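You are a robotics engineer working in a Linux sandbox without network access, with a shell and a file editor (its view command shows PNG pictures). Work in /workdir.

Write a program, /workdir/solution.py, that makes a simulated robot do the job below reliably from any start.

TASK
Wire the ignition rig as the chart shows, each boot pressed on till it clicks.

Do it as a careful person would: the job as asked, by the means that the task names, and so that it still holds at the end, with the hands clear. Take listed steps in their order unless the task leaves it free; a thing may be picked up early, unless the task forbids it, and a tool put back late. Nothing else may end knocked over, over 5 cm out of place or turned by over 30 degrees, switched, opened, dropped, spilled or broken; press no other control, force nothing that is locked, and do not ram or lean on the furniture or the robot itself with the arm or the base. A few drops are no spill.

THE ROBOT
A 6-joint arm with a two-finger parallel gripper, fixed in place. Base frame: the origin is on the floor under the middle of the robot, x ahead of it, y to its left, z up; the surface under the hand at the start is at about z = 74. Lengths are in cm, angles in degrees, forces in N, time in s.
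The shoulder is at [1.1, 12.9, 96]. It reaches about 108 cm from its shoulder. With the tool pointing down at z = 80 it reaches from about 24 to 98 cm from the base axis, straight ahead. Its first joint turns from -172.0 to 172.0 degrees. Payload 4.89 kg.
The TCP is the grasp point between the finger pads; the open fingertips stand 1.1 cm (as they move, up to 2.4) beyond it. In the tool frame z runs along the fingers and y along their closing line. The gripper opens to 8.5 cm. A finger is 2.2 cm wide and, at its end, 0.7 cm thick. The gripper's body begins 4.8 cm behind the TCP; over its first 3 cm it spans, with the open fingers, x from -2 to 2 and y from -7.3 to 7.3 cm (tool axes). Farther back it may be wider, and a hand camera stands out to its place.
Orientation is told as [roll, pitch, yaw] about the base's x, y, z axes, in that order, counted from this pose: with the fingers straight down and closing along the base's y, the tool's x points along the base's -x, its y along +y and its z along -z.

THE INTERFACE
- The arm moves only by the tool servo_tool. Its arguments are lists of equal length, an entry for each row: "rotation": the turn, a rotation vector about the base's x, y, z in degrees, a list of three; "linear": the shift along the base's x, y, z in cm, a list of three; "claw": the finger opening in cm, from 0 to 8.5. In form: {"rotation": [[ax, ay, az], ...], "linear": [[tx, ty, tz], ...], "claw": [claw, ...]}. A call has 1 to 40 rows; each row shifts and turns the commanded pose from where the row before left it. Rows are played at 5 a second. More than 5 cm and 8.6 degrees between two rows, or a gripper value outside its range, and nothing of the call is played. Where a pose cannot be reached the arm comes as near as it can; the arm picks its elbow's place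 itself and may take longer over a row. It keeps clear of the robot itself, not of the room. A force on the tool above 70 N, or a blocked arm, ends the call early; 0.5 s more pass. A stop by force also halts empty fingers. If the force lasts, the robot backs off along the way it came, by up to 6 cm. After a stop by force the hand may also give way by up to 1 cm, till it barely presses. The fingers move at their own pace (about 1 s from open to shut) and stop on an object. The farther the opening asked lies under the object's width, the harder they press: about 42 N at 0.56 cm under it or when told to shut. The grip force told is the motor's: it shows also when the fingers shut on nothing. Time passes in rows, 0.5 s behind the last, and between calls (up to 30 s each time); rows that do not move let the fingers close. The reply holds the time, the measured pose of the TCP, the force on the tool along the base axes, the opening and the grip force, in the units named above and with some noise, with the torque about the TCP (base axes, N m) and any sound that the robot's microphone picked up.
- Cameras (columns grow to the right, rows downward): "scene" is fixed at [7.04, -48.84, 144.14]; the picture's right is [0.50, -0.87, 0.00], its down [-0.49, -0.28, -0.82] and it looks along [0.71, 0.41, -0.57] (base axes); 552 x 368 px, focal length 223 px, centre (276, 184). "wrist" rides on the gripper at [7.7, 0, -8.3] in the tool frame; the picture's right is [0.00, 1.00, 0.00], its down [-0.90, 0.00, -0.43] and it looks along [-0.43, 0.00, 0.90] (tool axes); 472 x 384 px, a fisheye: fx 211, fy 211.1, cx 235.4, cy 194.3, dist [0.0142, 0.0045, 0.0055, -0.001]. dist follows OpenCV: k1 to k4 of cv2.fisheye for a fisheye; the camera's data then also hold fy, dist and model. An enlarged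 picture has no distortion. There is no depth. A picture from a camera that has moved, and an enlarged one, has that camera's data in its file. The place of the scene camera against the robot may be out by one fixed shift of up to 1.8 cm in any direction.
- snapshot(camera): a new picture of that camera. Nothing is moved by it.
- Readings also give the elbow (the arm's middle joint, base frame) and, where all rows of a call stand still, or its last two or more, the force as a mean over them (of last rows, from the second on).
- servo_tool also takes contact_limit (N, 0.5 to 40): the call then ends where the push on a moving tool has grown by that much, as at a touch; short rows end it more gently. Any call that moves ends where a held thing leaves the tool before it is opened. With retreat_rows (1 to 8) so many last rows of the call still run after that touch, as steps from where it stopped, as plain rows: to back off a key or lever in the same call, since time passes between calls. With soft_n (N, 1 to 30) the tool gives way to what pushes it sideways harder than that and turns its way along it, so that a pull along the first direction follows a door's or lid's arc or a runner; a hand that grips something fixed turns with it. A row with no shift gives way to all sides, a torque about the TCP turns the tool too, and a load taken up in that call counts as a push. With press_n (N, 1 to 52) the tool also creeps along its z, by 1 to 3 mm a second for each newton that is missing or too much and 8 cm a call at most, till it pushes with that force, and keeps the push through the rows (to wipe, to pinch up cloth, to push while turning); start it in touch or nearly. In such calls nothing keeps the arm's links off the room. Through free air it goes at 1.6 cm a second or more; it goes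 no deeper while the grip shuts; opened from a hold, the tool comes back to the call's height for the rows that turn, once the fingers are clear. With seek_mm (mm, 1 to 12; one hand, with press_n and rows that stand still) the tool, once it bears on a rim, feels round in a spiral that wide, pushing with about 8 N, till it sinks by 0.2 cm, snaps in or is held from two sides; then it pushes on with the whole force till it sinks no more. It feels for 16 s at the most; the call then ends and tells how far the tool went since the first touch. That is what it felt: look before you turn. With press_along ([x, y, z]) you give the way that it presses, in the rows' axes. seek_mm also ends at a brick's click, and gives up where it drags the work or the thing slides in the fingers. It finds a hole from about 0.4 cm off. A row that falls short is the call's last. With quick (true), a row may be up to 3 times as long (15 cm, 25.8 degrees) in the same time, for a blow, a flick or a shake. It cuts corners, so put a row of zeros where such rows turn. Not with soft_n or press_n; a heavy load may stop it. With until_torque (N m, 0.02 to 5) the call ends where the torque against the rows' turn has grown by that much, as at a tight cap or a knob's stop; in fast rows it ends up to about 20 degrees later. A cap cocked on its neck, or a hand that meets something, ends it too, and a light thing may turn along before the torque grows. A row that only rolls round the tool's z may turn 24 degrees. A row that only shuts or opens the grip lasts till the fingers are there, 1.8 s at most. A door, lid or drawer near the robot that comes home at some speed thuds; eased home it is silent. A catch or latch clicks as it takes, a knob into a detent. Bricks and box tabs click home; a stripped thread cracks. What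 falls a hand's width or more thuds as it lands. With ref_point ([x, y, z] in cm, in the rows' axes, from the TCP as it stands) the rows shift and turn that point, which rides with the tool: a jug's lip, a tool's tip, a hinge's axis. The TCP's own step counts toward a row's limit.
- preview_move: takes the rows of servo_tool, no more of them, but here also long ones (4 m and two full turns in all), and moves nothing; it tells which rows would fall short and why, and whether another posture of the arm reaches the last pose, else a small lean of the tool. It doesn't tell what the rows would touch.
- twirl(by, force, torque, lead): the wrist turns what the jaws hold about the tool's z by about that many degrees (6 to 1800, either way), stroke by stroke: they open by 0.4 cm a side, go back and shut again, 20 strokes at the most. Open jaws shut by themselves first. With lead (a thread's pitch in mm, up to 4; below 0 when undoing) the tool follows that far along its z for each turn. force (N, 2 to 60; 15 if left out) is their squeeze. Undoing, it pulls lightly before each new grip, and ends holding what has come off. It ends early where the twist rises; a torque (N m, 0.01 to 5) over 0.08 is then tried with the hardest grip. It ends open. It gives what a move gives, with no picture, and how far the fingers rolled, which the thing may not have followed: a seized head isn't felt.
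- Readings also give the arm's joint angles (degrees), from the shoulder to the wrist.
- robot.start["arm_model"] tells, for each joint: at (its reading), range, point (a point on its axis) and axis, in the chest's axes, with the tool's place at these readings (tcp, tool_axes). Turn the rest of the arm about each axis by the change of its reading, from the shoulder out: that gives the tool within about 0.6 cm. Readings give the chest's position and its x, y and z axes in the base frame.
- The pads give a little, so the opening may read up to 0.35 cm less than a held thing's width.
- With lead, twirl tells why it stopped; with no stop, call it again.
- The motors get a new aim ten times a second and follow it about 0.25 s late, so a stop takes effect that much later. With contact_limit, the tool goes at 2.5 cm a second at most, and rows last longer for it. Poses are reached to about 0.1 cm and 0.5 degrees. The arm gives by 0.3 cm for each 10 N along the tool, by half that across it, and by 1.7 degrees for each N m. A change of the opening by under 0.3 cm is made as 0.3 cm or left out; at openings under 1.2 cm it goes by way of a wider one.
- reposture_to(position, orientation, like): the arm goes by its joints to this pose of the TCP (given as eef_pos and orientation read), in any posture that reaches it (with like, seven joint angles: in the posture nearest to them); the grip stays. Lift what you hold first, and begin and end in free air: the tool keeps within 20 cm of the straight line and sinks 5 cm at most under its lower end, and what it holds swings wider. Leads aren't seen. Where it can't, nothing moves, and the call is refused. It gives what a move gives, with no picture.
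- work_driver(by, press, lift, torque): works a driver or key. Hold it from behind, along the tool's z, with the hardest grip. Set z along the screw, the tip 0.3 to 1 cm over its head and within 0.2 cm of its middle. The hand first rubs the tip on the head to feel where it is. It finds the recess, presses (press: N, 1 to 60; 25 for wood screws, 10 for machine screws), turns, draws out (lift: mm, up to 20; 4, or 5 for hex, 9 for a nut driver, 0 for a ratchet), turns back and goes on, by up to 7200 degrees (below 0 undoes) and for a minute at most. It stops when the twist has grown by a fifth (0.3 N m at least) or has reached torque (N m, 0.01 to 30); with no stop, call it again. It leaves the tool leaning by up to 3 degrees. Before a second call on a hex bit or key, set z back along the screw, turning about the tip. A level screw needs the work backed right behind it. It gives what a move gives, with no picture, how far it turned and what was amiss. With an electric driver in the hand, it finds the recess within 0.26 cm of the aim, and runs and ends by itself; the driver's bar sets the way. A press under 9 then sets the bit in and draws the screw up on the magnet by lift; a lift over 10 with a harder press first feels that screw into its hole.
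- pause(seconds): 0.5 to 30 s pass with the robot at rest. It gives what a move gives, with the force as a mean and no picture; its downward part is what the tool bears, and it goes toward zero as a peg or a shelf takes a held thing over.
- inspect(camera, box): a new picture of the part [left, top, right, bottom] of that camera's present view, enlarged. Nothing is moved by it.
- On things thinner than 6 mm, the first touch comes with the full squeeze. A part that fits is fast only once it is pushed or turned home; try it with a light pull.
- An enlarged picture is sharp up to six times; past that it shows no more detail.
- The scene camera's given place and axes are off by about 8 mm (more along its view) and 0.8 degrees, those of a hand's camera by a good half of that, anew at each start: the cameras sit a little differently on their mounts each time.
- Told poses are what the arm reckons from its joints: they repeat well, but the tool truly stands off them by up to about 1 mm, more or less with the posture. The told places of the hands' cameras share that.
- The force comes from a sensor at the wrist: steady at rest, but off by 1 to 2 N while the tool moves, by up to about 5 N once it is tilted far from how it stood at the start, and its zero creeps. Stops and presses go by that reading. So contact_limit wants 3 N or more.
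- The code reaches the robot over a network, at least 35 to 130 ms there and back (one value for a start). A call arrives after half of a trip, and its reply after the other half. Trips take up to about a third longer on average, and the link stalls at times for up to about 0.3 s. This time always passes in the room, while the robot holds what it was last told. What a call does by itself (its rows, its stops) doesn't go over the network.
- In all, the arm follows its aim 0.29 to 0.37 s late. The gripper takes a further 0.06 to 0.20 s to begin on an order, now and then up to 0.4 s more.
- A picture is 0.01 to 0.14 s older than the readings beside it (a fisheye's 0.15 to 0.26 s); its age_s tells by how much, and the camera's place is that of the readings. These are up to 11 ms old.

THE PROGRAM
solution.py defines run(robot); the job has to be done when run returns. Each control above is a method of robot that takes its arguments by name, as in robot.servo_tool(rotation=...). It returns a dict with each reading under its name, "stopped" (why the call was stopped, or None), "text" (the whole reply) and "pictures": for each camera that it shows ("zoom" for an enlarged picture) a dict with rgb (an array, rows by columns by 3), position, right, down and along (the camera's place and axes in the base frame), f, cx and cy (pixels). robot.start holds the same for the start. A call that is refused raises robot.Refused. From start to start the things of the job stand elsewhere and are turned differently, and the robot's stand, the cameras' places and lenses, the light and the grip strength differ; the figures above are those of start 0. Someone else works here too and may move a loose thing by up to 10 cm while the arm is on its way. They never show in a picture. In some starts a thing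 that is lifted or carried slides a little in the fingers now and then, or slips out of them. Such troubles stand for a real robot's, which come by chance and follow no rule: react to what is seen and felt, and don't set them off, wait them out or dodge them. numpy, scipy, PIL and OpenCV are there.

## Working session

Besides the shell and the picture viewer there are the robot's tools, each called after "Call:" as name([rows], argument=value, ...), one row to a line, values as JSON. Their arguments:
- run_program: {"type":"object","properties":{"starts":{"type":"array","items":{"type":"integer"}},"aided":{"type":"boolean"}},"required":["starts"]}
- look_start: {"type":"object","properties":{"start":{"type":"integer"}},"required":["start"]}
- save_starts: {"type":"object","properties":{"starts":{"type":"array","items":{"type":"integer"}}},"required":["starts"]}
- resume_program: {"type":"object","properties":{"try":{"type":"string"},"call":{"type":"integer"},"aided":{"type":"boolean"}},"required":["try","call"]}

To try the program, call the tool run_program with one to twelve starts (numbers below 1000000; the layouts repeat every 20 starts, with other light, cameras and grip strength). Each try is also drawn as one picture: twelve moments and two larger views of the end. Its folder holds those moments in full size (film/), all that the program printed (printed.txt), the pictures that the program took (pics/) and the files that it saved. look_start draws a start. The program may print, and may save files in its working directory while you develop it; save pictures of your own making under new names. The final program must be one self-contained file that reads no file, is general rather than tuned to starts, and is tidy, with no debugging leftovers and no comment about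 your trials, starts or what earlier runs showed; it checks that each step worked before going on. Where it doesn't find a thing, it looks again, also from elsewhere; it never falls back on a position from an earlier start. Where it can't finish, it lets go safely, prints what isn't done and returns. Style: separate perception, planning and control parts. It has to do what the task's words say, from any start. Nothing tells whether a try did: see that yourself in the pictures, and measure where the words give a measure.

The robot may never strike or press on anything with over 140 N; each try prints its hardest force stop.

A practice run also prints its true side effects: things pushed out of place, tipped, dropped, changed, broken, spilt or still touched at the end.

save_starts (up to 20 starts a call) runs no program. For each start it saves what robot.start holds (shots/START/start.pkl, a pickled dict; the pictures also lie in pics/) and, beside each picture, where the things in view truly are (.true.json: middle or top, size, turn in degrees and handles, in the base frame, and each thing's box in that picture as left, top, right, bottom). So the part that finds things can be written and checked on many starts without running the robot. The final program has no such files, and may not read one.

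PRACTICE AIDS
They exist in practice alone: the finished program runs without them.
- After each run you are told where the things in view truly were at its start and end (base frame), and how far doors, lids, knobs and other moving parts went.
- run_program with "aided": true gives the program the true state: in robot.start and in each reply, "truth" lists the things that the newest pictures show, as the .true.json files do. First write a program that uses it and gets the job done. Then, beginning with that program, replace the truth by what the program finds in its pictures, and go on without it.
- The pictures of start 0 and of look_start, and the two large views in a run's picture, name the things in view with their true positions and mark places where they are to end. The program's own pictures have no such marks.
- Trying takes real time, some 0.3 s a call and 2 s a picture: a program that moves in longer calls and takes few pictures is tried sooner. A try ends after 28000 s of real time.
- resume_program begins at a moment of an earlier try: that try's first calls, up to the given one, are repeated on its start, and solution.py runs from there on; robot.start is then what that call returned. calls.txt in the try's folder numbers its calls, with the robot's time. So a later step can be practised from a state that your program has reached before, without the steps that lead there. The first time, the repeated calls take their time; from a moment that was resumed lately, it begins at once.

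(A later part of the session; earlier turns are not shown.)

```bash
cd /workdir && sed -n 1,340p src/c_planning.py
```

```text
# =============================================================================
# Planning
# =============================================================================

TRAVEL_HEIGHT = 29.5
CARRY_HEIGHT = 33.0
NEAREST_X = 32.0
PAD_HALF_WIDTH = 1.1
CABLE_MARGIN = 1.0
WRAP_LIMIT = 125.0
HOVER = 2.0
NO_LOAD = np.zeros((0, 4))


# ---- The robot --------------------------------------------------------------

class Arm:
    """Kinematics of the six-joint arm, elbow up, from the robot's own description."""

    def __init__(self, start):
        model = start["arm_model"]
        chest = Pose(np.array(start["chest position"]), np.array(start["chest axes"]).T)
        points, axes = chest.to_world(model["point"]), unit(model["axis"]) @ chest.axes.T
        side = axes[1]
        self.base = points[0]
        self.upper = np.linalg.norm(np.cross(points[3] - points[1], side))
        self.fore = np.linalg.norm(np.cross(points[4] - points[3], side))
        self.offset = (points[5] - self.base) @ side
        self.link = abs((points[6] - points[5]) @ axes[5])
        self.hand = (chest.to_world(model["tcp"]) - points[5]) @ axes[6]
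        self.limits = np.delete(model["range"], 2, axis=0) + [[3, -3], [3, -3], [12, -6], [5, -5], [5, -5], [5, -5]]
        self.limits[4] = [15, 165]

    def solve(self, poses):
        """Joint angles (NaN where out of reach), and spheres around the links."""
        at, axes = stacked(poses)
        tool_x, tool_z = axes[..., 0], axes[..., 2]
        wrist = at - self.hand * tool_z
        x, y, _ = (wrist - self.base).T
        with np.errstate(invalid="ignore"):
            pan = np.arctan2(y, x) - np.arcsin(self.offset / np.hypot(x, y))
            out = np.column_stack([np.cos(pan), np.sin(pan), 0 * pan])
            side = np.cross(UP, out)
            link = unit(np.cross(tool_z, side))
            knuckle = wrist - self.link * link
            reach, rise = np.sum((knuckle - self.base) * out, axis=1), knuckle[:, 2] - self.base[2]
            bend = np.arccos((reach ** 2 + rise ** 2 - self.upper ** 2 - self.fore ** 2) / (2 * self.upper * self.fore))
            lean = np.arctan2(reach, rise) - np.arctan2(self.fore * np.sin(bend), self.upper + self.fore * np.cos(bend))
            pitch = lean + bend + np.arctan2(link[:, 2], np.sum(link * out, axis=1))
            swing = np.arccos(np.sum(tool_z * side, axis=1))
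            roll = np.arctan2(np.sum(tool_x * np.cross(link, tool_z), axis=1), -np.sum(tool_x * link, axis=1))
        joints = np.degrees(np.column_stack([pan, lean, bend, pitch, swing, roll]))
        elbow = self.base + self.upper * (out * np.sin(lean)[:, None] + UP * np.cos(lean)[:, None])
        forearm = knuckle - self.offset * side
        centres = [wrist - 1.5 * tool_z, wrist + 4 * tool_z, (wrist + knuckle) / 2, knuckle - 1.5 * link,
                   (knuckle + forearm) / 2, forearm, 0.8 * forearm + 0.2 * elbow, 0.6 * forearm + 0.4 * elbow]
        return joints, spheres_at(np.stack(centres, axis=1), 6.0)

    def within(self, joints, slack=0.0):
        return np.all((joints > self.limits[:, 0] - slack) & (joints < self.limits[:, 1] + slack), axis=-1)

    def reaches(self, pose):
        return self.within(self.solve([pose])[0][0])


def stacked(poses):
    return np.reshape([pose.at for pose in poses], (-1, 3)), np.reshape([pose.axes for pose in poses], (-1, 3, 3))


def spheres_at(centres, radius):
    """Spheres as rows (x, y, z, radius)."""
    return np.concatenate([centres, np.broadcast_to(radius, np.shape(centres)[:-1])[..., None]], axis=-1)


def fingertip_reach(opening):
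    """How far the fingertips stand beyond the TCP."""
    return np.sqrt(5.715 ** 2 - (opening / 2 - 0.49) ** 2) - 3.29


def hand_spheres(opening):
    """Spheres in the tool frame that fill the gripper and its camera."""
    half, tip = opening / 2, fingertip_reach(opening)
    finger = [(x, half + 0.38, tip - back, 0.38) for x in (-0.72, 0, 0.72) for back in (0.38, 1.1, 1.8, 2.6, 3.4)]
    finger += [(x, half + y, tip, 0.0) for x in (-PAD_HALF_WIDTH, PAD_HALF_WIDTH) for y in (0, 0.75)]
    finger += [(0, half + 0.75, tip - 1.5, 0.6), (0, half + 0.9, tip - 2.6, 0.8)]
    finger += [(x, y, z, 1.0) for x in (-0.5, 0.5) for y, z in (
        (half + 1.0, tip - 4.0), (half + 2.4, tip - 5.0), (half / 2 + 4.2, tip - 7.0), (5.7, -7.0), (4.5, -8.0))]
    finger += [(x, y, z, 0.8) for x in (-1.2, 1.2) for y, z in ((half + 0.8, tip - 5.6), (half / 2 + 1.1, -5.2))]
    finger += [(0, 2.2, -8.0, 2.3)]
    body = [(0, 0, -11.6, 4.0), (0, 0, -14.5, 4.1), (0, 0, -17.5, 4.4)]
    camera = [(8.2, 0, -9.9, 2.5), (6.0, 0, -11.5, 0.9), (4.6, 0, -12.2, 0.9)]
    box = [(-4.8, y, z, 0.6) for y in (-1.6, -0.55, 0.55, 1.6) for z in (-9.1, -10.5, -11.9)]
    return np.vstack([finger, np.array(finger) * [1, -1, 1, 1], body, camera, box])


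def boot_spheres(boot):
    shape = boot.shape
    along = np.linspace(shape.shoulder, shape.length - 0.6 * shape.radius, 4)
    return spheres_at(boot.tip + along[:, None] * boot.axis, shape.radius)


# ---- How leads behave -------------------------------------------------------

def arch(a, b):
    """Points on the bow that a lead makes between two upright boots' tips."""
    share = np.linspace(0, 1, 60)[:, None]
    inward = 0.15 * (b - a) * [1, 1, 0]
    for lift in np.arange(20.0, 4.0, -0.5):
        points = ((1 - share) ** 3 * a + 3 * (1 - share) ** 2 * share * (a + lift * UP + inward)
                  + 3 * (1 - share) * share ** 2 * (b + lift * UP - inward) + share ** 3 * b)
        if length_of(points) < CABLE_LENGTH:
            break
    return resampled(points, 0.4)


def hanging_end(upright, outward):
    """The cable and the free boot of a lead that stands on one boot and bends over to one side."""
    bend = np.array([(0, 0), (0.1, 3), (0.7, 6), (1.5, 8), (2.8, 10), (4, 11.1), (5.2, 11.3), (6.5, 10.5),
                     (7.3, 9), (6.9, 6), (6.1, 3), (5.3, 0.5), (4.4, -3.4)])
    cable = resampled(upright.tip + bend @ [outward, -upright.axis], 0.4)
    return cable, Boot(upright.partner_shape, upright.colour, cable[-1], unit(upright.axis - 0.17 * outward), support=1.0)


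def burden(lead, boot, leads):
    """A cost for lifting a lead at one end from under its own other leg, or from under other leads."""
    def covers(upper, lower):
        upper, lower = (uniform_filter1d(cable, 7, axis=0, mode="nearest") for cable in (upper, lower))
        offsets = upper[:, None] - lower
        return np.any((np.linalg.norm(offsets[..., :2], axis=-1) < 0.3) & (offsets[..., 2] > 0.15))

    return (sum(8 * covers(lead.leg(other), lead.leg(boot)) for other in lead.boots if other is not boot)
            + sum(3 * covers(other.cable, lead.cable) for other in leads if other is not lead))


# ---- Ways -------------------------------------------------------------------

@dataclass(frozen=True, eq=False)
class Scene:
    """What the hand has to keep clear of.  Cables give way, all else is hard.

    `failed` are the poses of grips that came to nothing; no grip may cost more than `limit`.
    """
    arm: Arm
    rig: Rig
    boots: tuple
    cables: np.ndarray
    failed: tuple = ()
    limit: float = 10.0

    @cached_property
    def cable_tree(self):
        return cKDTree(self.cables)

    def plus(self, boots=(), cables=()):
        return replace(self, boots=(*self.boots, *boots), cables=np.concatenate([self.cables, *cables]))

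    def without(self, boot):
        """The scene less this boot and the first of its cable."""
        own = segment_distance(self.cables, boot.mouth, boot.tip - 3.5 * boot.axis) < 0.9
        return replace(self, boots=tuple(b for b in self.boots if b is not boot), cables=self.cables[~own])

    def without_cable(self, stretch):
        return replace(self, cables=self.cables[cKDTree(stretch).query(self.cables)[0] > 0.6])

    def room(self, spheres):
        """Gap between each sphere and the hard things."""
        centres = spheres[..., :3]
        gaps = [centres[..., 2] - self.rig.table + 0.15, self.rig.distance(centres)]
        return reduce(np.minimum, gaps + [boot.distance(centres) for boot in self.boots]) - spheres[..., 3]

    def push(self, spheres):
        """A cost for each set of spheres: 0 if well clear of the cables, 1 at a touch, then steeply more."""
        apart = self.cable_tree.query(spheres[..., :3], distance_upper_bound=7.5)[0] - spheres[..., 3] - CABLE_RADIUS
        return np.maximum(0, 1 - apart.min(axis=-1) / CABLE_MARGIN) ** 2

    def rate(self, poses, opening, load=NO_LOAD, slack=0.0):
        """For each tool pose: the least gap (-inf if out of reach), and the push on cables."""
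        joints, links = self.arm.solve(poses)
        fine = self.arm.within(joints, slack)
        local = np.vstack([hand_spheres(opening), load])
        at, axes = (part[fine] for part in stacked(poses))
        centres = local[:, :3] @ axes.transpose(0, 2, 1) + at[:, None]
        spheres = np.concatenate([spheres_at(centres, local[:, 3]), links[fine]], axis=1)
        gaps, pushes = np.full(len(poses), -np.inf), np.zeros(len(poses))
        gaps[fine], pushes[fine] = self.room(spheres).min(axis=1), self.push(spheres)
        return gaps, pushes

    def toll(self, poses, opening, load=NO_LOAD, floor=0.2):
        """The cost of going through poses; infinite if the arm cannot, or a gap is under `floor`."""
        gaps, pushes = self.rate(poses, opening, load, slack=2.5)
        smooth = np.all(np.abs(np.diff(self.arm.solve(poses)[0], axis=0)) < 40)
        if not smooth or gaps.min() < floor:
            return np.inf
        return np.sum(pushes + 3 * np.maximum(0, 0.6 - gaps) ** 2) + 0.02 * len(poses)


def heading_of(axes):
    """The heading of a tool, taken from its closing line."""
    return wrapped(bearing_of(axes[..., 1]) - 90)


def between(start, goal, long_way=False, step=2.5):
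    """Poses on a straight line to the goal, turning about the upright one way or the other."""
    first, last = heading_of(start.axes), heading_of(goal.axes)
    sweep = wrapped(last - first)
    if long_way:
        sweep -= np.copysign(360, sweep)
    lean = turn(-UP * first) @ start.axes
    change = turn_of(turn(-UP * last) @ goal.axes @ lean.T)
    count = int(max(np.linalg.norm(goal.at - start.at) / step, (abs(sweep) + np.linalg.norm(change)) / 8)) + 1
    return [Pose(start.at + share * (goal.at - start.at), turn(UP * (first + share * sweep)) @ turn(share * change) @ lean)
            for share in np.arange(1, count + 1) / count]


def through(corners, step=2.5):
    """Poses on the straight lines from each corner to the next."""
    return [pose for a, b in zip(corners, corners[1:]) for pose in between(a, b, step=step)]


def raised(arm, pose, height):
    """The pose lifted to a height, and drawn in or pushed out as far as the arm needs."""
    lifted = pose.shifted(UP * max(0.0, height - pose.at[2]))
    inward = unit((arm.base - pose.at) * [1, 1, 0])
    options = (lifted.shifted(inward * shift) for shift in (0, 3, 6, -3, 10, -6, 15, 20))
    return next((option for option in options if arm.reaches(option)), lifted)


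@dataclass(frozen=True, eq=False)
class Way:
    """Poses to go through, and what that costs."""
    poses: list
    cost: float


def cheapest(options):
    """The option with the least cost; None if there is none with a finite cost."""
    return min((option for option in options if option and np.isfinite(option.cost)),
               key=lambda option: option.cost, default=None)


def climbs(scene, pose, height, opening, load=NO_LOAD, floor=0.2):
    """Ways from a pose up to a height above the table: straight, or first back or aside."""
    rear, side = -unit(pose.axes[:, 2] * [1, 1, 0]), pose.axes[:, 1]
    shifts = [-back * pose.axes[:, 2] for back in (4, 8, 13)]
    shifts += [4 * rear + UP, 8 * rear + 2 * UP, 3 * side + 4 * rear + 5 * UP, -3 * side + 4 * rear + 5 * UP]
    for corners in [[pose]] + [[pose, pose.shifted(shift)] for shift in shifts]:
        poses = [pose] + through(corners + [raised(scene.arm, corners[-1], scene.rig.table + height)], 2.0)
        yield Way(poses, scene.toll(poses, opening, load, floor))


def crossing_way(scene, start, goal, opening, load=NO_LOAD):
    """A way between two poses high above the table."""
    inward = unit((scene.arm.base - (start.at + goal.at) / 2) * [1, 1, 0])
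    for detour, long_way in product((0, 8, -8, 16), (False, True)):
        poses = between(start, goal, long_way, 3.5)
        bends = detour * np.sin(np.pi * np.arange(1, len(poses) + 1) / len(poses))
        poses = through([start] + [pose.shifted(inward * bend) for pose, bend in zip(poses, bends)], 4.0)
        cost = scene.toll([start] + poses, opening, load)
        if np.isfinite(cost):
            return Way(poses, 0.3 * cost)
    return None


def route(scene, start, goal, height, opening, load=NO_LOAD):
    """The way from a pose high above the table, across at about that height and down; None if there is none."""
    down, floor = None, min(0.2, scene.rate([goal], opening, load)[0].clip(-0.5)[0] - 0.1)
    for way in climbs(scene, goal, height, opening, load, floor):
        down = cheapest([down, way])
        if way.cost < 0.03 * len(way.poses):
            break
    over = down and crossing_way(scene, start, down.poses[-1], opening, load)
    return over and Way(over.poses + down.poses[-2::-1], over.cost + down.cost)


# ---- Looking ----------------------------------------------------------------

def look_pose(point, heading, slant, distance, ahead=12.0):
    """Tool pose whose camera sees a point from `slant` off the vertical, clear of the fingers."""
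    axes = tool_axes(heading, slant - ahead)
    sight = np.sin(np.radians(slant)) * bearing(heading) - np.cos(np.radians(slant)) * UP
    return Pose(point - distance * sight - axes @ CAMERA_IN_TOOL, axes)


def in_sight(scene, eye, points):
    """The share of the points that nothing hard hides from an eye."""
    lines = points[:, None] + unit(eye - points)[:, None] * np.arange(1.5, 22, 0.5)[:, None]
    return np.mean(scene.room(spheres_at(lines, 0.1)).min(axis=1) > 0)


def look_poses(scene, point, slant, distance, headings, count, rise=0.0):
    """Up to `count` free poses that see a point from well apart; early headings are preferred."""
    probes = point + np.array([[0, 0, 0], [0, 0, 1.5], [0.9, 0, 0], [-0.9, 0, 0], [0, 0.9, 0], [0, -0.9, 0]])
    outward, options = bearing_of(point - scene.arm.base), []
    for (rank, heading), change in product(enumerate(headings), (0, 12, -12, 24)):
        pose = look_pose(point + UP * rise, outward + heading, slant + change, distance)
        farther = max(0.0, scene.rig.table + TRAVEL_HEIGHT - pose.at[2]) / np.cos(np.radians(slant + change))
        pose = look_pose(point + UP * rise, outward + heading, slant + change, distance + farther)
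        if slant + change < 60 and scene.rate([pose], 3.0)[0][0] > 1.5:
            hidden = 1 - in_sight(scene, pose.to_world(CAMERA_IN_TOOL), probes)
            options.append((hidden + 0.02 * rank + 0.01 * abs(change), heading, pose))
    chosen = []
    for _, heading, pose in sorted(options, key=lambda option: option[0]):
        if len(chosen) < count and all(abs(wrapped(heading - other)) >= 30 for other, _ in chosen):
            chosen.append((heading, pose))
    return [pose for _, pose in sorted(chosen, key=lambda option: option[0])]


def inspection_poses(scene):
    """The middle of the room that fitted leads take up, and poses that see it from four sides."""
    middle = scene.rig.frame.to_world([4.5, 3.5, 13])
    return middle, look_poses(scene, middle, 45, 33, (0, 45, -45, 95, -95, 70, -70, 125, -125), 4)


def calibration_poses(rig):
    """Poses that see the cap and the coil from all round, and from both sides of the lens's axis."""
    middle = rig.frame.to_world([0, 6.5, 9])
    poses = []
    for heading, slant, distance, ahead, aside in ((0, 15, 29, 12, 13), (100, 30, 28, 25, 10), (0, 10, 42, 12, 0),
                                                   (0, 15, 29, 12, -13), (-100, 30, 28, 25, 10), (0, 45, 38, 12, 0)):
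        pose = look_pose(middle, rig.yaw + heading, slant, distance, ahead)
        poses.append(pose.shifted(aside * pose.axes[:, 1]))
    return middle, poses


def sees(scene, tool, boot):
    """Whether the hand's camera has a free view of a boot at the fingers."""
    eye = tool.to_world(CAMERA_IN_TOOL)
    points = boot.tip + np.linspace(0, boot.shape.length, 3)[:, None] * boot.axis
    lines = eye + (points - eye)[:, None] * np.linspace(0, 0.8, 12)[:, None]
    return scene.room(spheres_at(lines, 0.4)).min() > 0


# ---- Grips ------------------------------------------------------------------

@dataclass(frozen=True, eq=False)
class Grip:
    """A way to take hold of a boot: the tool's pose, the width between the pads and the opening to come in with.
```

```bash
cd /workdir && sed -n 340,670p src/c_planning.py
```

```text
    For a grip on the cable, `in_line` is where the boot would be if the cable ran straight on from the fingers.
    """
    boot: Boot
    pose: Pose
    width: float
    opening: float
    cost: float
    approach: list = None
    in_line: Boot = None

    @property
    def held(self):
        return centred((self.in_line or self.boot).to_local(self.pose))


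def grip_pose(boot, facing, slant, depth, proud):
    """Tool pose that holds a boot at `slant` to the fingers, with the camera on the side `facing`.

    The boot's axis passes `depth` inside the pads' trailing corner, and its
    mouth stands `proud` beyond their leading corner.
    """
    sine, cosine = np.sin(np.radians(slant)), np.cos(np.radians(slant))
    tool_x, tool_z = sine * boot.axis + cosine * facing, cosine * boot.axis - sine * facing
    corner = boot.mouth - (2 * PAD_HALF_WIDTH * sine + proud) * boot.axis - depth * facing
    at = corner + PAD_HALF_WIDTH * tool_x - fingertip_reach(2 * boot.shape.radius) * tool_z
    return Pose(at, np.column_stack([tool_x, np.cross(tool_z, tool_x), tool_z]))


def well_held(held):
    """Whether enough of a boot's tube lies between the pads, and its mouth stands clear of them."""
    shape, reach = held.shape, fingertip_reach(2 * held.shape.radius)
    tube = held.tip + np.linspace(shape.shoulder, shape.length, 40)[:, None] * held.axis
    gripped = np.mean((np.abs(tube[:, 0]) < PAD_HALF_WIDTH) & (tube[:, 2] < reach)) * (shape.length - shape.shoulder)
    proud = (held.mouth - [PAD_HALF_WIDTH, 0, reach]) @ held.axis
    return gripped > 0.6 and proud > 0 and 15 < slant_of(held) < 62


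def rank_grips(scene, boot, width, poses, costs):
    """Those of the poses that can be got into, as grips, the best first."""
    gaps, pushes = scene.rate(poses, width)
    free = np.flatnonzero(gaps > 0.2)
    grips = []
    for spare in (1.5, 0.8):
        rated = [scene.rate([poses[n].backed(back) for n in free], width + spare) for back in (0, 2.5, 5)]
        gap, push = np.min([r[0] for r in rated], axis=0), np.sum([r[1] for r in rated], axis=0)
        total = (np.take(costs, free) + pushes[free] + push + 0.5 * (1.5 - spare) + 2 * np.clip(0.6 - gap, 0, 1)
                 + 10 * max(0.0, 0.7 - boot.support))
        grips += [Grip(boot, poses[free[n]], width, width + spare, total[n]) for n in np.flatnonzero(gap > 0.2)]
    grips.sort(key=lambda grip: grip.cost)
    return (grip for grip in grips if sees(scene, grip.pose, boot))


def cable_side(pose, point, anchor):
    """Where a lead's fast end lies as seen from the hand at `point`: 0 ahead, 180 behind the camera."""
    return wrapped(bearing_of(anchor - point) - heading_of(pose.axes))


def pressing_grips(scene, boot):
    """Grips on a boot from which it can be pressed on."""
    proud = 0.4 if boot.shape is SHORT else 0.8
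    _, top = across(boot.axis)
    top = top if top[2] >= 0 else -top
    if abs(boot.axis[2]) > 0.6:
        choices = product(range(0, 360, 10), (30, 37, 44, 50), ((1.05, 0), (0.85, 0.8)))
    else:
        choices = product((0, -15, 15), (26, 31, 36, 42), ((0.72, 0), (0.55, 0.7)))
    poses, costs = [], []
    for roll, slant, (depth, cost) in choices:
        poses.append(grip_pose(boot, turn(boot.axis * roll) @ top, slant, depth, proud))
        costs.append(cost + 0.04 * abs(slant - 35) + 2 * abs(poses[-1].axes[2, 1]))
    return rank_grips(scene.without(boot), boot, 2 * boot.shape.radius, poses, costs)


def lifting_grips(scene, boot, leg):
    """Grips on a boot or on its leg of the cable, good only for putting the lead elsewhere."""
    def grips_at(others, point, axis, width, toll, ways):
        poses, costs = [], []
        leans = [(0, 0)] + list(product(range(0, 360, 20), (18, 36, 54)))
        for (heading, tilt), way, (short, cost) in product(leans, ways, ((0, 0), (0.2, 0.6), (0.4, 1.2), (0.55, 1.8))):
            tool_z = tool_axes(heading, tilt)[:, 2]
            tool_y = way * unit(np.cross(tool_z, axis))
            if abs(tool_z @ axis) < 0.9:
                at = point - (fingertip_reach(width) - 0.6 + short) * tool_z
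                poses.append(Pose(at, np.column_stack([np.cross(tool_y, tool_z), tool_y, tool_z])))
                costs.append(toll + cost + 0.02 * tilt + 2 * abs(tool_y[2]) + (way < 0))
        return rank_grips(others, boot, width, poses, costs)

    def on_cable(n):
        point, axis = leg[n - 2:n + 3].mean(axis=0), unit(leg[n - 4] - leg[n + 4])
        reach = length_of(leg[:n + 1])
        return (replace(grip, in_line=replace(boot, tip=point + reach * axis, axis=axis)) for grip in
                grips_at(scene.without_cable(leg[:n + 8]), point, axis, 2 * CABLE_RADIUS, 1 + 0.1 * reach, (1,)))

    on_boot = grips_at(scene.without(boot), boot.middle + 0.4 * boot.axis, boot.axis, 2 * boot.shape.radius, 0, (1, -1))
    return merge(on_boot, *map(on_cable, range(6, len(leg) - 4, 6)), key=lambda grip: grip.cost)


def best_grip(scene, start, grips, afterwards=lambda grip: 0.0):
    """The best of the grips, with the way to it; those that have failed count against their like."""
    best, limit = None, scene.limit
    for grip in grips:
        if grip.cost > limit:
            break
        cost = grip.cost + afterwards(grip)
        cost += 3 * sum(np.linalg.norm(grip.pose.backed(10).at - pose.backed(10).at) < 2.5 for pose in scene.failed)
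        way = cost < limit and route(scene, start, grip.pose.backed(5), TRAVEL_HEIGHT, grip.opening)
        if way and cost + way.cost < limit:
            limit = cost + way.cost
            best = replace(grip, cost=limit, approach=way.poses)
    return best


def plan_laying(scene, start, held, side, taken):
    """The way to above a bare place for a lead, and the steps that lay it there, easy to pick up for pressing.

    The steps sweep away from the other boot, which is on the tool's `side` and lands first;
    that spreads the two.  `taken` are the points of the table on which other leads lie.
    """
    rig, skyward = scene.rig, np.cross(held.axis, [0, 1, 0]) * -np.sign(held.axis[0])
    level = np.array([held.axis, np.cross(skyward, held.axis), skyward])
    aside, fingers = np.copysign(1, side * level[1, 1]), hand_spheres(3.0)
    height = max(held.shape.radius + 0.3, 0.3 - np.min((fingers[:, :3] - held.tip) @ skyward - fingers[:, 3]))
    others = cKDTree(np.vstack([taken[:, :2], [[-999, 0]]]))
    options = []
    for x, y, heading in product(range(-24, 13, 6), range(-39, 46, 6), range(-120, 121, 30)):
        place = Pose(rig.frame.to_world([x, y, 0]), turn(UP * heading))
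        area = place.to_world(grid(np.arange(-14.0, 7, 4), aside * np.arange(-4.0, 13, 4), held.shape.radius))
        gap = min(others.query(area[..., :2])[0].min() - 3, rig.distance(area).min())
        if gap > 2 and area[..., 0].min() > max(NEAREST_X, rig.frame.at[0] + rig.TABLE_FRONT):
            crosses = rig.distance(np.linspace(start.at, place.at, 20) * [1, 1, 0] + UP * (rig.table + 5)).min() < 1
            options.append((0.05 * np.linalg.norm(place.at - start.at) + 0.4 * max(0, 8 - gap) + 2 * crosses, place))
    for _, place in sorted(options, key=lambda option: option[0]):
        goal = Pose(place.to_world(height * UP - level @ held.tip), place.axes @ level)
        steps = [goal.shifted(place.axes @ step) for step in ([0, 8 * aside, 6], [0, 6 * aside, 1.2], [0, 0, 0])]
        lying = [replace(held, tip=held.shape.radius * UP, axis=bearing(swing)).to_world(place) for swing in (-25, 0, 25)]
        later = [grip_pose(boot, UP, 31, 0.5, 0.8).backed(back) for boot in lying for back in (1, 8)]
        way = scene.rate(later + steps, 3.0)[0].min() > 0.3 and route(scene, start, steps[0], TRAVEL_HEIGHT, 3.0)
        if way:
            return way.poses, through(steps, 1.0)
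    raise Setback("there is no room to lay a lead down")


# ---- Pressing on ------------------------------------------------------------

def seat_pose(held, terminal, heading):
    """Tool pose at which the boot in the hand sits home on a terminal."""
    level = tool_axes(heading, 0)
    axes = aligning(level @ held.axis, -UP) @ level
    return Pose(terminal.seat - axes @ held.mouth, axes)


def seats(scene, held, terminal, step=15):
    """Poses all round for pressing the held boot onto a terminal, and their costs (infinite if blocked)."""
    poses = [seat_pose(held, terminal, scene.rig.yaw + heading) for heading in range(-180, 180, step)]
    hovers = [pose.shifted(UP * (terminal.depth + HOVER)) for pose in poses]
    width = 2 * held.shape.radius
    rated = [scene.rate(hovers, width)] + [scene.rate([pose.backed(back) for pose in poses], width + 0.9) for back in (0, 3, 6)]
    gaps, pushes = np.min([r[0] for r in rated], axis=0), np.sum([r[1] for r in rated], axis=0)
    clear = [gap > 0.15 and sees(scene, hover, held.to_world(hover)) for gap, hover in zip(gaps, hovers)]
    return poses, np.where(clear, pushes + 2 * np.clip(0.7 - gaps, 0, 1), np.inf)


def second_seats(scene, held, anchor, terminal, natural):
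    """As `seats`, for a lead's free end; the cable is best left on the side of the hand that is `natural`."""
    bow = arch(anchor, terminal.seated_boot(held.colour).tip)[:-9]
    poses, costs = seats(scene.plus(cables=[bow]), held, terminal)
    sides = np.array([cable_side(pose, terminal.top, anchor) for pose in poses])
    costs += ((sides - natural) / 120) ** 2 + 0.02 * np.maximum(0, np.abs(sides) - 80)
    return poses, np.where(np.abs(sides) < WRAP_LIMIT - 10, costs, np.inf)


def second_grip(scene, start, lead, terminal):
    """The best grip on a lead's free end, for pressing it onto a terminal; None if there is none."""
    anchor, boot = lead.boots

    def side(grip):
        return cable_side(grip.pose, boot.tip, anchor.tip)

    def seating(grip):
        return second_seats(scene, grip.held, anchor.tip, terminal, side(grip))[1].min() + 0.02 * max(0, abs(side(grip)) - 90)

    with_lead = scene.plus([boot], [lead.cable])
    grips = (grip for grip in pressing_grips(with_lead, boot) if abs(side(grip)) < WRAP_LIMIT - 10)
    return best_grip(with_lead, start, islice(grips, 60), seating)


def plan_swing(scene, start, lead, terminal):
    """A grip on a lead's fast boot, and poses that turn it on its post till the free end is easy to take.

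    Both are None if no such turn helps.
    """
    anchor, boot = lead.boots
    bare, with_lead = scene.without(anchor), scene.plus([boot], [lead.cable])

    def swing(angle):
        return Pose(anchor.tip - turn(UP * angle) @ anchor.tip, turn(UP * angle))

    def steps(angle):
        return [swing(part) for part in np.linspace(0, angle, abs(angle) // 5 + 1)]

    @cache
    def gain(angle):
        spheres = np.vstack([boot_spheres(boot), spheres_at(lead.cable[8::3], CABLE_RADIUS)])
        swept = np.array([spheres_at(step.to_world(spheres[:, :3]), spheres[:, 3]) for step in steps(angle)])
        swung = Lead((anchor, boot.to_world(swing(angle))), swing(angle).to_world(lead.cable))
        grip = bare.room(swept).min() > -0.6 and second_grip(scene, start, swung, terminal)
        return grip.cost + 0.2 * bare.push(swept).sum() if grip else np.inf

    def stroke(grip):
        ways = [Way([], np.inf)]
        for angle in range(-90, 91, 15):
            if angle and gain(angle) < scene.limit:
                poses = [Pose(step.to_world(grip.pose.at), step.axes @ grip.pose.axes) for step in steps(angle)]
                ways.append(Way(poses, gain(angle) + 0.3 * bare.toll(poses + [poses[-1].backed(5)], grip.width + 0.9)))
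        return min(ways, key=lambda way: way.cost)

    grip = best_grip(with_lead, start, pressing_grips(with_lead, anchor), lambda grip: stroke(grip).cost)
    return grip, grip and stroke(grip).poses


def wiring_order(scene, wires):
    """The wires in the order that leaves the most room for the hand at each terminal."""
    def usual_hold(terminal, colour):
        boot = Boot(terminal.shape, colour, np.zeros(3), bearing(0))
        return boot.to_local(grip_pose(boot, UP, 35, 0.8, 0.5))

    @cache
    def tightness(wire, earlier):
        room = scene
        for other in earlier:
            boots = [end.seated_boot(other.colour) for end in other.ends]
            room = room.plus(boots, [arch(*(boot.tip for boot in boots))])
        first, second = wire.ends
        rated = (seats(room, usual_hold(first, wire.colour), first),
                 second_seats(room, usual_hold(second, wire.colour), first.seated_boot(wire.colour).tip, second, 0))
        return sum(1 / (0.01 + np.sum(1 / (1 + costs))) for _, costs in rated)

    return min(permutations(wires), key=lambda order: sum(tightness(wire, frozenset(order[:n])) for n, wire in enumerate(order)))


def plan_first_end(scene, start, held, side, terminal, other):
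    """The way to above a terminal, such that the free end will hang where it is easy to take on.

    The lead bends over to the tool's +y or -y, as the sign of `side` tells.
    """
    cable, partner = hanging_end(held, np.array([0, np.copysign(1, side), 0]))
    load = np.vstack([boot_spheres(held), boot_spheres(partner), spheres_at(cable[8::3], CABLE_RADIUS)])
    fitted = terminal.seated_boot(held.colour)
    poses, costs = seats(scene, held, terminal)
    later = np.full(len(poses), scene.limit + 2)
    for n in np.flatnonzero(costs < costs.min() + 8):
        hanging = partner.to_world(poses[n])
        close = replace(hanging, tip=hanging.tip + 0.15 * (fitted.tip - hanging.tip) * [1, 1, -0.5])
        grips = [second_grip(scene.plus([fitted]), start, Lead((fitted, boot), poses[n].to_world(cable)), other)
                 for boot in (hanging, close)]
        astray = wrapped(bearing_of(hanging.tip - fitted.tip) - bearing_of(other.top - fitted.tip))
        later[n] = np.mean([grip.cost if grip else later[n] for grip in grips])
        costs[n] += (astray / 100) ** 2 + 2 * np.clip(0.5 - scene.room(boot_spheres(hanging)).min(), 0, 2)
    costs += 0.6 * later + 0.2 * (np.roll(later, 1) + np.roll(later, -1))
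    ways = []
    for n in np.argsort(costs)[:8]:
        if np.isfinite(costs[n]):
            way = route(scene, start, poses[n].shifted(UP * (terminal.depth + HOVER)), CARRY_HEIGHT, 2 * held.shape.radius, load)
            ways.append(way and replace(way, cost=way.cost + costs[n]))
    if not cheapest(ways):
        raise Setback(f"the {terminal.name} cannot be got at")
    return cheapest(ways)


def plan_second_end(scene, start, held, anchor, terminal):
    """The way to above a terminal with a lead's free end, between the cables and not winding its own round the hand.

    It is the cheapest path through a lattice of places and headings for the upright boot.
    """
    width, load, tip = 2 * held.shape.radius, boot_spheres(held), start.to_world(held.tip)
    poses, costs = second_seats(scene, held, anchor, terminal, cable_side(start, tip, anchor))
    goal = terminal.seated_boot(held.colour).tip + UP * (terminal.depth + HOVER)
    pitch, middle = np.array([2.0, 2.0, 2.5]), np.array([13, 13, 0])
    tips = goal + (np.moveaxis(np.indices((27, 27, 7)), 0, -1) - middle) * pitch

    def level(point):
        return np.linalg.norm((tips - point)[..., :2], axis=-1)

    def pose_at(node):
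        axes = poses[node[3]].axes
        return Pose(tips[tuple(node[:3])] - axes @ held.tip, axes)

    near = (level(tip) + level(goal) < level(tip)[tuple(middle)] + 12) & (level(anchor) > 3)
    near &= np.linalg.norm(tips - anchor, axis=-1) < CABLE_LENGTH - 9
    near[[0, -1]] = near[:, [0, -1]] = near[:, :, -1] = False
    sides = np.abs(np.stack([cable_side(pose, tips, anchor) for pose in poses], axis=-1))
    nodes = np.argwhere(near[..., None] & (sides < WRAP_LIMIT))
    gaps, pushes = scene.rate([pose_at(node) for node in nodes], width, load)
    tolls = np.full(sides.shape, np.inf)
    tolls[tuple(nodes.T)] = np.where(gaps > 0.5, pushes + np.maximum(0, 1.5 - gaps) ** 2, np.inf)
    tolls += 0.005 * np.maximum(0, sides - 80)
    ends = np.full(sides.shape, np.inf)
    ends[tuple(middle)] = costs
    totals, descend = cheapest_paths(tolls, ends, 0.03 * np.r_[pitch, 3.0])

    entries = np.argwhere(np.isfinite(totals))
    offsets = (np.linalg.norm(tips[tuple(entries[:, :3].T)] - tip - 3 * UP, axis=1)
               + 0.1 * np.abs(wrapped(heading_of(stacked(poses)[1][entries[:, 3]]) - heading_of(start.axes))))
    ways = []
    for node in entries[np.argsort(offsets)[:40]]:
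        lift = through([start, start.shifted(UP), pose_at(node)], 1.0)
        rest = through([pose_at(step) for step in descend(node)], 1.0)
        if np.isfinite(scene.toll(lift[-1:] + rest, width, load, 0.1)):
            ways.append(Way(lift + rest, 0.5 * scene.toll(lift, width, floor=-0.3) + totals[tuple(node)]))
    if not cheapest(ways):
        raise Setback(f"the {terminal.name} cannot be got at")
    return cheapest(ways)


def cheapest_paths(tolls, ends, pitch):
    """The cost from each node of a wrapped lattice to the best end, and a function that lists that path."""
    moves = np.moveaxis(np.indices((3,) * tolls.ndim), 0, -1) - 1
    lengths = np.linalg.norm(moves * pitch, axis=-1)
    totals, before = ends, None
    while not np.array_equal(totals, before):
        totals, before = np.minimum(totals, grey_erosion(totals, structure=-lengths, mode="wrap") + tolls), totals

    def descend(node):
        path = [node]
        while totals[tuple(path[-1])] < ends[tuple(path[-1])]:
            around = (path[-1] + moves[lengths > 0]) % tolls.shape
            path.append(around[np.argmin(totals[tuple(around.T)] + lengths[lengths > 0])])
        return path

    return totals, descend
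```

```bash
cd /workdir && cat src/d_control.py src/e_job.py
```

```text
# =============================================================================
# Control
# =============================================================================

class Hand:
    """Moves the tool, works the fingers and takes pictures."""

    MAX_ROWS = 40

    def __init__(self, robot):
        self.robot = robot
        self.mount = np.zeros(6)
        self.heard = ""
        self._read(robot.start)
        self.claw = min(8.5, self.opening)
        self.lens = robot.start["pictures"]["wrist"]
        told = View(self.lens, self.mount).camera
        self.camera_in_tool = Pose(self.pose.to_local(told.at), self.pose.axes.T @ told.axes)

    def _read(self, reply):
        axes = Rotation.from_euler("xyz", reply["orientation"], degrees=True).as_matrix() @ TOOL_DOWN
        self.pose = Pose(np.array(reply["eef_pos"], float), axes)
        self.force = np.array(reply["force"], float)
        self.opening = reply["opening"]
        self.stopped = reply.get("stopped")
        self.heard += str(reply.get("heard", ""))

    def rows(self, shifts, turns=None, **options):
        """Play rows with the grip as it is; True if they all ran."""
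        turns = np.zeros((len(shifts), 3)) if turns is None else turns
        for first in range(0, len(shifts), self.MAX_ROWS):
            part = slice(first, first + self.MAX_ROWS)
            try:
                self._read(self.robot.servo_tool(rotation=np.asarray(turns[part], float).tolist(),
                                                 linear=np.asarray(shifts[part], float).tolist(),
                                                 claw=[self.claw] * len(shifts[part]), **options))
            except self.robot.Refused as refusal:
                raise Setback(f"a move was refused ({refusal})") from refusal
            if self.stopped:
                return False
        return True

    def rest(self, seconds=0.5):
        self._read(self.robot.pause(seconds=seconds))

    def follow(self, poses, guard=None):
        """Go through the poses; a push of `guard` ends the move with a Setback."""
        chain = [self.pose] + through([self.pose, *poses], 4.5) + [poses[-1]]
        shifts = [b.at - a.at for a, b in zip(chain, chain[1:])]
        turns = [turn_of(b.axes @ a.axes.T) for a, b in zip(chain, chain[1:])]
        done = self.rows(shifts, turns, **({"contact_limit": guard} if guard else {}))
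        if not done or np.linalg.norm(self.pose.at - poses[-1].at) > 1.0:
            raise Setback("the hand fell short of where it was sent" if done else "the hand met something")

    def move(self, goal, step=2.5, guard=None):
        self.follow(between(self.pose, goal, step=step), guard)

    def settle(self, goal):
        """Take out what the last move fell short by."""
        for _ in range(2):
            miss = np.linalg.norm(goal.at - self.pose.at), np.linalg.norm(turn_of(goal.axes @ self.pose.axes.T))
            if miss[0] > 0.05 or miss[1] > 0.4:
                self.move(goal, step=1.0)

    def set_opening(self, claw):
        self.claw = float(claw)
        self.rows(np.zeros((3, 3)))

    def overview(self):
        self.rest()
        return View(self.robot.snapshot(camera="wrist")["pictures"]["wrist"], self.mount)

    def close_up(self, point, radius, rest=True):
        """An enlarged picture of what lies within a radius of a point."""
        if rest:
            self.rest()
        axes = self.pose.axes @ self.camera_in_tool.axes
        now = View({**self.lens, "position": self.pose.to_world(self.camera_in_tool.at),
                    "right": axes[:, 0], "down": axes[:, 1], "along": axes[:, 2]}, self.mount)
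        size = np.array(now.rgb.shape[1::-1])
        half = np.clip(now.focal[0] * np.arctan2(radius, np.linalg.norm(point - now.camera.at)), 39, 130)
        middle = np.clip(now.project(point), half, size - half)
        box = [int(value) for value in np.r_[middle - half, middle + half]]
        return View(self.robot.inspect(camera="wrist", box=box)["pictures"]["zoom"], self.mount)

    def press(self, held, terminal, force, rocking):
        """Push the held boot down over a terminal; True at the click.

        The tool feels for the post.  If the boot then sticks part way on, it is rocked.
        """
        self.rest()
        zero, self.heard = self.force, ""
        pushing = {"press_n": force, "press_along": [0, 0, -1]}
        self.rows(np.zeros((5, 3)), seek_mm=5, **pushing)
        if terminal.top[2] - self.pose.to_world(held.mouth)[2] > 0.4:
            for sweep in (rocking, -2 * rocking, rocking):
                if not self.clicked():
                    turns = [self.pose.axes[:, 1] * sweep / 6] * 6 + [np.zeros(3)] * 2
                    self.rows(np.zeros((8, 3)), turns, ref_point=(terminal.top - self.pose.at).tolist(), **pushing)
        self.ease(zero)
        return self.clicked()

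    def clicked(self):
        return any(sound in self.heard for sound in ("snap", "click"))

    def ease(self, zero):
        """Give way till the force is back at its reading in free air."""
        for _ in range(5):
            push = self.force - zero
            if np.linalg.norm(push) < 4:
                break
            self.rows([push * [0.012, 0.012, 0.028]] + [np.zeros(3)] * 3)


# =============================================================================
# The job
# =============================================================================

class Job:
    """The steps of the job, and what is known of the scene."""

    TRIES_PER_WIRE = 7
    GUARD = 12

    def __init__(self, robot):
        self.hand, self.arm = Hand(robot), Arm(robot.start)
        self.rig = None
        self.wires = ()
        self.seated = set()      # terminals with a boot clicked on
        self.fitted = {}         # for each wire with a seated end: its lead, a seated boot first
        self.patches = []        # (colour, points) of the leads on the table
        self.lead_place = None   # where the loose lead that is next was last
        self.way_in = []         # the poses by which the hand came to a lead
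        self.trail = []          # the poses since the fingers shut on that lead
        self.failed = []         # grips that were tried since the last click
        self.tries = 0           # earlier tries at the wire in hand

    # ---- Getting about ------------------------------------------------------

    def scene(self, skip=None):
        """The rig with the leads that are fitted to it, but for that of one wire."""
        leads = [lead for wire, lead in self.fitted.items() if wire is not skip]
        return Scene(self.arm, self.rig, tuple(boot for lead in leads for boot in lead.boots),
                     np.concatenate([np.zeros((0, 3))] + [lead.cable for lead in leads]),
                     tuple(self.failed), limit=10.0 + 3 * self.tries)

    def go(self, poses, guard=GUARD):
        """Follow poses, feeling for contact wherever the hand is as low as the fitted leads."""
        def careful(pose):
            return pose.at[2] < self.rig.table + TRAVEL_HEIGHT - 3 and self.rig.distance(pose.at - 20 * UP) < 12

        if self.trail:
            self.trail += poses
        for slow, stretch in groupby(poses, careful):
            self.hand.follow(list(stretch), guard if slow else None)

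    def retrace(self, poses):
        """Go back along poses to the first, as far as nothing holds the hand."""
        hand = self.hand
        here = np.argmin([np.linalg.norm(pose.backed(10).at - hand.pose.backed(10).at) for pose in poses])
        with suppress(Setback):
            self.go(poses[max(here - 1, 0)::-1], guard=18)

    def rise(self, height=TRAVEL_HEIGHT):
        """Go up to a height above the table; a way on which the hand is caught is given up for the next."""
        hand = self.hand
        if hand.pose.at[2] > self.rig.table + height - 0.5:
            return
        ways = sorted(climbs(self.scene(), hand.pose, height, hand.opening, floor=-5), key=lambda way: way.cost)
        for guard, way in product((self.GUARD, 28), ways[:4]):
            with suppress(Setback):
                return self.go(way.poses[1:], guard)
            self.retrace(way.poses)
        raise Stuck("the hand is caught")

    def travel(self, goal):
        self.rise()
        way = route(self.scene(), self.hand.pose, goal, TRAVEL_HEIGHT, self.hand.opening)
        if not way:
            raise Setback("there is no clear way for the hand")
        self.go(way.poses)

    # ---- Looking ------------------------------------------------------------

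    def look_from(self, poses, point, radius):
        views = []
        for pose in poses:
            self.travel(pose)
            views.append(self.hand.close_up(point, radius))
        if len(views) < 3:
            raise Setback("a place cannot be seen from enough sides")
        return views

    def find_rig(self):
        hand = self.hand
        height = TABLE_GUESS + 40
        for x, y in ((62, -8), (62, -28), (62, 12), (45, -8), (75, -8)):
            hand.move(hand.pose.shifted(UP * (height - hand.pose.at[2])), step=4)
            hand.move(Pose(np.array([x, y, height]), TOOL_DOWN), step=4)
            self.rig = sight_rig(hand.overview())
            if self.rig is None:
                continue
            middle, poses = calibration_poses(self.rig)
            with suppress(Setback):
                views = self.look_from(filter(self.arm.reaches, poses), middle, 12.5)
                self.rig, hand.mount = calibrate([view.picture for view in views], self.rig)
                return
        raise Setback("the rig was not found")

    def read_chart(self):
        middle, terminals = self.rig.chart.to_world([0, 16, 0]), self.rig.terminals
        for heading, slant, distance in ((0, 55, 40), (15, 45, 36), (-15, 60, 46)):
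            self.travel(look_pose(middle, self.rig.yaw + heading, slant, distance, ahead=25))
            towers = read_chart(self.hand.close_up(middle, 17), self.rig)
            if towers:
                wires = [Wire("red", (terminals[plug], terminals[tower])) for plug, tower in towers.items()]
                wires.append(Wire("blue", (terminals["coil"], terminals["centre tower"])))
                self.wires = wiring_order(self.scene(), wires)
                return
        raise Setback("the chart could not be read")

    def overlook(self, stations):
        """(colour, points) for the patches of cable on the table, as seen from above these stations."""
        places = self.rig.frame.to_world([(x, y, 0) for x, y in stations])
        patches = []
        for n, place in enumerate(places):
            self.travel(raised(self.arm, Pose(place, tool_axes(self.rig.yaw, 5)), self.rig.table + 38))
            for colour, patch in lead_patches(self.hand.overview(), self.rig):
                distances = np.linalg.norm(places - patch.mean(axis=0), axis=1)
                if distances[n] < distances.min() + 6:
                    patches.append((colour, patch))
        return patches

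    def lead_places(self, colour):
        """(middle, radius) of the places where a loose lead may lie, the likeliest and plainest first."""
        if self.lead_place is not None:
            place, self.lead_place = self.lead_place, None
            yield place, 15
        for stations in (((-3, 35), (-3, -28)), ((16, 42), (16, -35), (-20, 3))):
            self.patches = self.overlook(stations)
            for patch in plainest_first(self.patches, colour):
                middle = (patch.min(axis=0) + patch.max(axis=0)) / 2
                yield middle, np.linalg.norm(patch - middle, axis=1).max() + 5
        for y in (10, -4):
            yield self.rig.frame.to_world([5, y, 5]), 16

    def find_loose_leads(self, colour):
        """The leads round a loose one of this colour, and the scene with them in it."""
        for middle, radius in self.lead_places(colour):
            scene = self.scene()
            poses = look_poses(scene, middle, 30, 28, (0, 90, -90, 45, -45, 135, -135, 30, -30), 3)
            if len(poses) < 3:
                continue
            views = self.look_from(poses, middle, radius)
            leads = find_leads(views, middle, radius + 2, self.rig, list(self.fitted.values()))
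            if any(lead.colour == colour for lead in leads):
                self.lead_place = middle
                top = self.rig.table + (15 if self.rig.distance(middle) < 4 else 7)
                cables = [cable_cloud(views, tint, self.rig.table - 0.3, top) for tint in ("red", "blue")]
                cables += [lead.cable for lead in leads if len(lead.boots) == 2]
                return leads, scene.plus([boot for lead in leads for boot in lead.boots], cables)
        raise Setback(f"no loose {colour} lead was found")

    def find_free_end(self, wire):
        """Look at a lead that is fast by one end till its other boot is found; gives the lead."""
        anchor, found = self.fitted[wire].boots[0], []
        for radius, slant, headings in ((12, 55, (0, 50, -50, 90, -90, 25, -25, 125, -125)),
                                        (13, 40, (115, -115, 70, -70, 150, -150, 20, -20)),
                                        (19, 35, (0, 80, -80, 40, -40, 120, -120))):
            end = self.fitted[wire].cable[-1] - 1.5 * UP
            poses = look_poses(self.scene(skip=wire).plus([anchor]), end, slant, 28, headings, 3, rise=7)
            views = self.look_from(poses, end + 7 * UP, radius)
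            boots = find_boots(views, end, radius + 2, self.rig, [wire.colour])
            lead = follow_lead(views, anchor, distinct(views, boots, (anchor, *self.scene(skip=wire).boots)))
            if len(lead.boots) == 2:
                found.append(lead)
                self.fitted[wire] = max(found, key=lambda lead: lead.boots[1].support)
                if lead.boots[1].support > 0.7:
                    break
            elif not found and self.rig.distance(lead.cable[-1]) < 12:
                self.fitted[wire] = lead
        if not found:
            raise Setback(f"the free end of {wire} was not found")
        return self.fitted[wire]

    def inspect(self):
        """See which boots still sit home, and how the fitted leads run."""
        middle, poses = inspection_poses(self.scene())
        views = self.look_from(poses, middle, 17)
        for wire in list(self.fitted):
            home = {end: end.seated_boot(wire.colour) for end in wire.ends if end in self.seated}
            boots = [boot for end, boot in home.items() if sits_home(views, boot) or self.sits_on_a_close_look(boot)]
            self.seated -= {end for end, boot in home.items() if boot not in boots}
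            if not boots:
                self.lead_place = self.fitted.pop(wire).cable.mean(axis=0)
                continue
            if len(boots) == 1:
                self.fitted[wire] = follow_lead(views, boots[0], [])
                continue
            cable, partner = trace_cable(views, boots[0], boots)
            self.fitted[wire] = Lead(tuple(boots), cable if partner else arch(boots[0].tip, boots[1].tip))

    def sits_on_a_close_look(self, seated):
        scene = self.scene()
        scene = replace(scene, boots=tuple(boot for boot in scene.boots if boot.distance(seated.middle) > 0))
        poses = look_poses(scene, seated.middle, 55, 30, (20, -20, 60, -60, 100, -100, 135, -135), 4, rise=3)
        views = self.look_from(poses, seated.middle, 6)
        return any(sits_home(pair, seated) for pair in combinations(views, 2))

    # ---- Handling -----------------------------------------------------------

    def check_grip(self, width):
        if not width - 0.4 < self.hand.opening < width + 0.3:
            raise Setback("the lead is not in the fingers")

    def held_now(self, expected):
        """The boot as it sits in the fingers now, if it can be pressed on like that."""
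        hand = self.hand
        view = hand.close_up(hand.pose.to_world(expected.middle), 3.2)
        self.check_grip(2 * expected.shape.radius)
        held = boot_in_hand(view, hand.pose, expected)
        plain = held.support > (0.28 if np.linalg.norm(held.tip - expected.tip) < 0.4 else 0.42)
        if not (plain and well_held(held)):
            raise Setback("the boot sits badly in the fingers")
        return held

    def take(self, grip):
        """Go to a boot, see that it is still there and grip it; gives it in the tool's frame."""
        hand, boot = self.hand, grip.boot
        hand.set_opening(grip.opening)
        self.failed.append(grip.pose)
        self.way_in = [hand.pose, *grip.approach, *between(grip.approach[-1], grip.pose, step=1.2)]
        self.go(grip.approach)
        seen = fit_boot([hand.close_up(boot.middle, 4)], boot, leash=lambda fit: 0.3 * (fit.middle - boot.middle))
        if seen.support < 0.4 or np.linalg.norm(seen.middle - boot.middle) > 0.3:
            raise Setback("the boot has moved")
        hand.move(grip.pose, step=1.2, guard=self.GUARD)
        hand.settle(grip.pose)
        hand.set_opening(0)
        self.trail = [hand.pose]
        self.check_grip(grip.width)
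        return replace(grip, pose=hand.pose).held

    def let_go(self):
        hand = self.hand
        hand.set_opening(max(hand.opening, 1.0) + 0.9)
        self.way_in, self.trail = [], []
        hand.move(hand.pose.backed(5), step=1.2, guard=18)

    def recover(self):
        """After a setback: take what is held back to where it was, let go and leave by the way the hand came."""
        hand, way_in, trail = self.hand, self.way_in, self.trail
        self.way_in, self.trail = [], []
        hand.rest()
        if trail and hand.opening > 0.15:
            self.retrace([pose.shifted(UP * 0.3) for pose in trail])
        elif len(trail) > 1:
            self.lead_place = hand.pose.at * [1, 1, 0] + UP * self.rig.table
        if trail:
            hand.set_opening(max(hand.opening, 1.0) + 0.9)
        if any(np.linalg.norm(pose.at - hand.pose.at) < 2.5 for pose in way_in):
            self.retrace(way_in)

    def press_on(self, held, terminal):
        """From above a terminal: press the boot on till it clicks and let go."""
        hand = self.hand
        heading = heading_of(hand.pose.axes)
        for force, rocking in ((32, 8), (40, -8), (46, 10)):
            held = self.held_now(held)
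            above = seat_pose(held, terminal, heading).shifted(UP * (terminal.depth + 0.5))
            hand.move(above, step=1.0, guard=15)
            hand.settle(above)
            if hand.press(held, terminal, force, rocking):
                self.seated.add(terminal)
                self.failed = []
                return
            hand.move(hand.pose.shifted(UP * (terminal.depth + HOVER)), step=1.0)
        raise Setback(f"the boot did not click onto the {terminal.name}")

    def lay_elsewhere(self, grip, side):
        """Lift a lead and lay it where it is easy to get at."""
        hand = self.hand
        held = self.take(grip)
        self.rise()
        taken = np.concatenate([np.zeros((0, 3))] + [patch for _, patch in self.patches])
        way, sweep = plan_laying(self.scene(), hand.pose, held, side, taken)
        self.go(way)
        hand.follow(sweep, self.GUARD)
        self.check_grip(grip.width)
        boot = held.to_world(hand.pose)
        self.lead_place = boot.tip - 4 * boot.axis + np.copysign(4, side) * hand.pose.axes[:, 1]
        self.let_go()

    def pick_up_lead(self, wire):
        """Take a loose lead for a wire by its first boot; gives that in the tool's frame, and the side of the other."""
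        hand = self.hand

        def lifting(grip):
            return burden(own[grip.boot], grip.boot, leads)

        def side(grip):
            return grip.pose.to_local(own[grip.boot].cable)[:, 1].mean()

        for _ in range(3):
            leads, scene = self.find_loose_leads(wire.colour)
            own = {boot: lead for lead in leads if lead.colour == wire.colour for boot in lead.boots}
            grip = cheapest(best_grip(scene, hand.pose, pressing_grips(scene, boot), lifting)
                            for boot in own if boot.shape is wire.ends[0].shape)
            if grip:
                return self.held_now(self.take(grip)), side(grip)
            grip = cheapest(best_grip(scene, hand.pose, lifting_grips(scene, boot, lead.leg(boot)), lifting)
                            for boot, lead in own.items())
            if not grip:
                break
            self.lay_elsewhere(grip, side(grip))
        raise Setback(f"a {wire.colour} lead cannot be got at")

    def pick_up_free_end(self, scene, wire, terminal):
        """Take the free boot of a wire's lead, if need be after swinging it round; gives it in the tool's frame."""
        hand = self.hand
        for swings_left in (2, 1, 0):
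            lead = self.find_free_end(wire)
            grip = second_grip(scene, hand.pose, lead, terminal)
            easier = replace(scene, limit=grip.cost) if grip else scene
            turning, poses = plan_swing(easier, hand.pose, lead, terminal) if swings_left and easier.limit > 3 else (None, None)
            if not turning:
                break
            self.take(turning)
            self.go(poses)
            swung = hand.pose.to_world(turning.pose.to_local(lead.cable))
            self.fitted[wire] = Lead((lead.boots[0], lead.boots[1].to_local(turning.pose).to_world(hand.pose)), swung)
            self.let_go()
        if not grip:
            raise Setback(f"the free end of {wire} cannot be got at")
        return self.held_now(self.take(grip))

    def fit_first_end(self, wire):
        hand, (terminal, other) = self.hand, wire.ends
        held, side = self.pick_up_lead(wire)
        self.rise(CARRY_HEIGHT)
        self.travel(raised(self.arm, Pose(hand.pose.at, seat_pose(held, terminal, heading_of(hand.pose.axes)).axes), 0))
        self.go(plan_first_end(self.scene(), hand.pose, held, side, terminal, other).poses)
        self.press_on(held, terminal)
        boot = terminal.seated_boot(wire.colour)
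        cable, partner = hanging_end(boot, np.sign(side) * hand.pose.axes[:, 1])
        self.fitted[wire], self.lead_place = Lead((boot, partner), cable), None
        self.let_go()

    def fit_second_end(self, wire):
        hand, terminal = self.hand, next(end for end in wire.ends if end not in self.seated)
        anchor, home = self.fitted[wire].boots[0], terminal.seated_boot(wire.colour)
        scene = self.scene(skip=wire).plus([anchor])
        held = self.pick_up_free_end(scene, wire, terminal)
        self.go(plan_second_end(scene, hand.pose, held, anchor.tip, terminal).poses)
        self.press_on(held, terminal)
        self.fitted[wire] = Lead((anchor, home), arch(anchor.tip, home.tip))
        self.let_go()

    # ---- The whole ----------------------------------------------------------

    def unfinished(self):
        return [wire for wire in self.wires if not self.seated.issuperset(wire.ends)]

    def wire_up(self):
        """Fit the leads in turn, and look the rig over after each; a boot that has come off is fitted again."""
        tries = Counter()
        while wire := next((wire for wire in self.unfinished() if tries[wire] < self.TRIES_PER_WIRE), None):
            self.tries = tries[wire]
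            tries[wire] += 1
            try:
                if wire not in self.fitted:
                    self.fit_first_end(wire)
                self.fit_second_end(wire)
            except Setback as setback:
                print(f"Trying again: {setback}.")
                self.recover()
            if self.fitted:
                with suppress(Setback):
                    self.inspect()


def run(robot):
    job = Job(robot)
    try:
        job.find_rig()
        job.read_chart()
        job.wire_up()
        job.rise()
    except (Setback, Stuck) as trouble:
        print(f"Stopped: {trouble}.")
        job.recover()
    if not job.wires:
        print("Not done: no lead is fitted.")
    for wire in job.unfinished():
        print(f"Not done: {wire}.")
```

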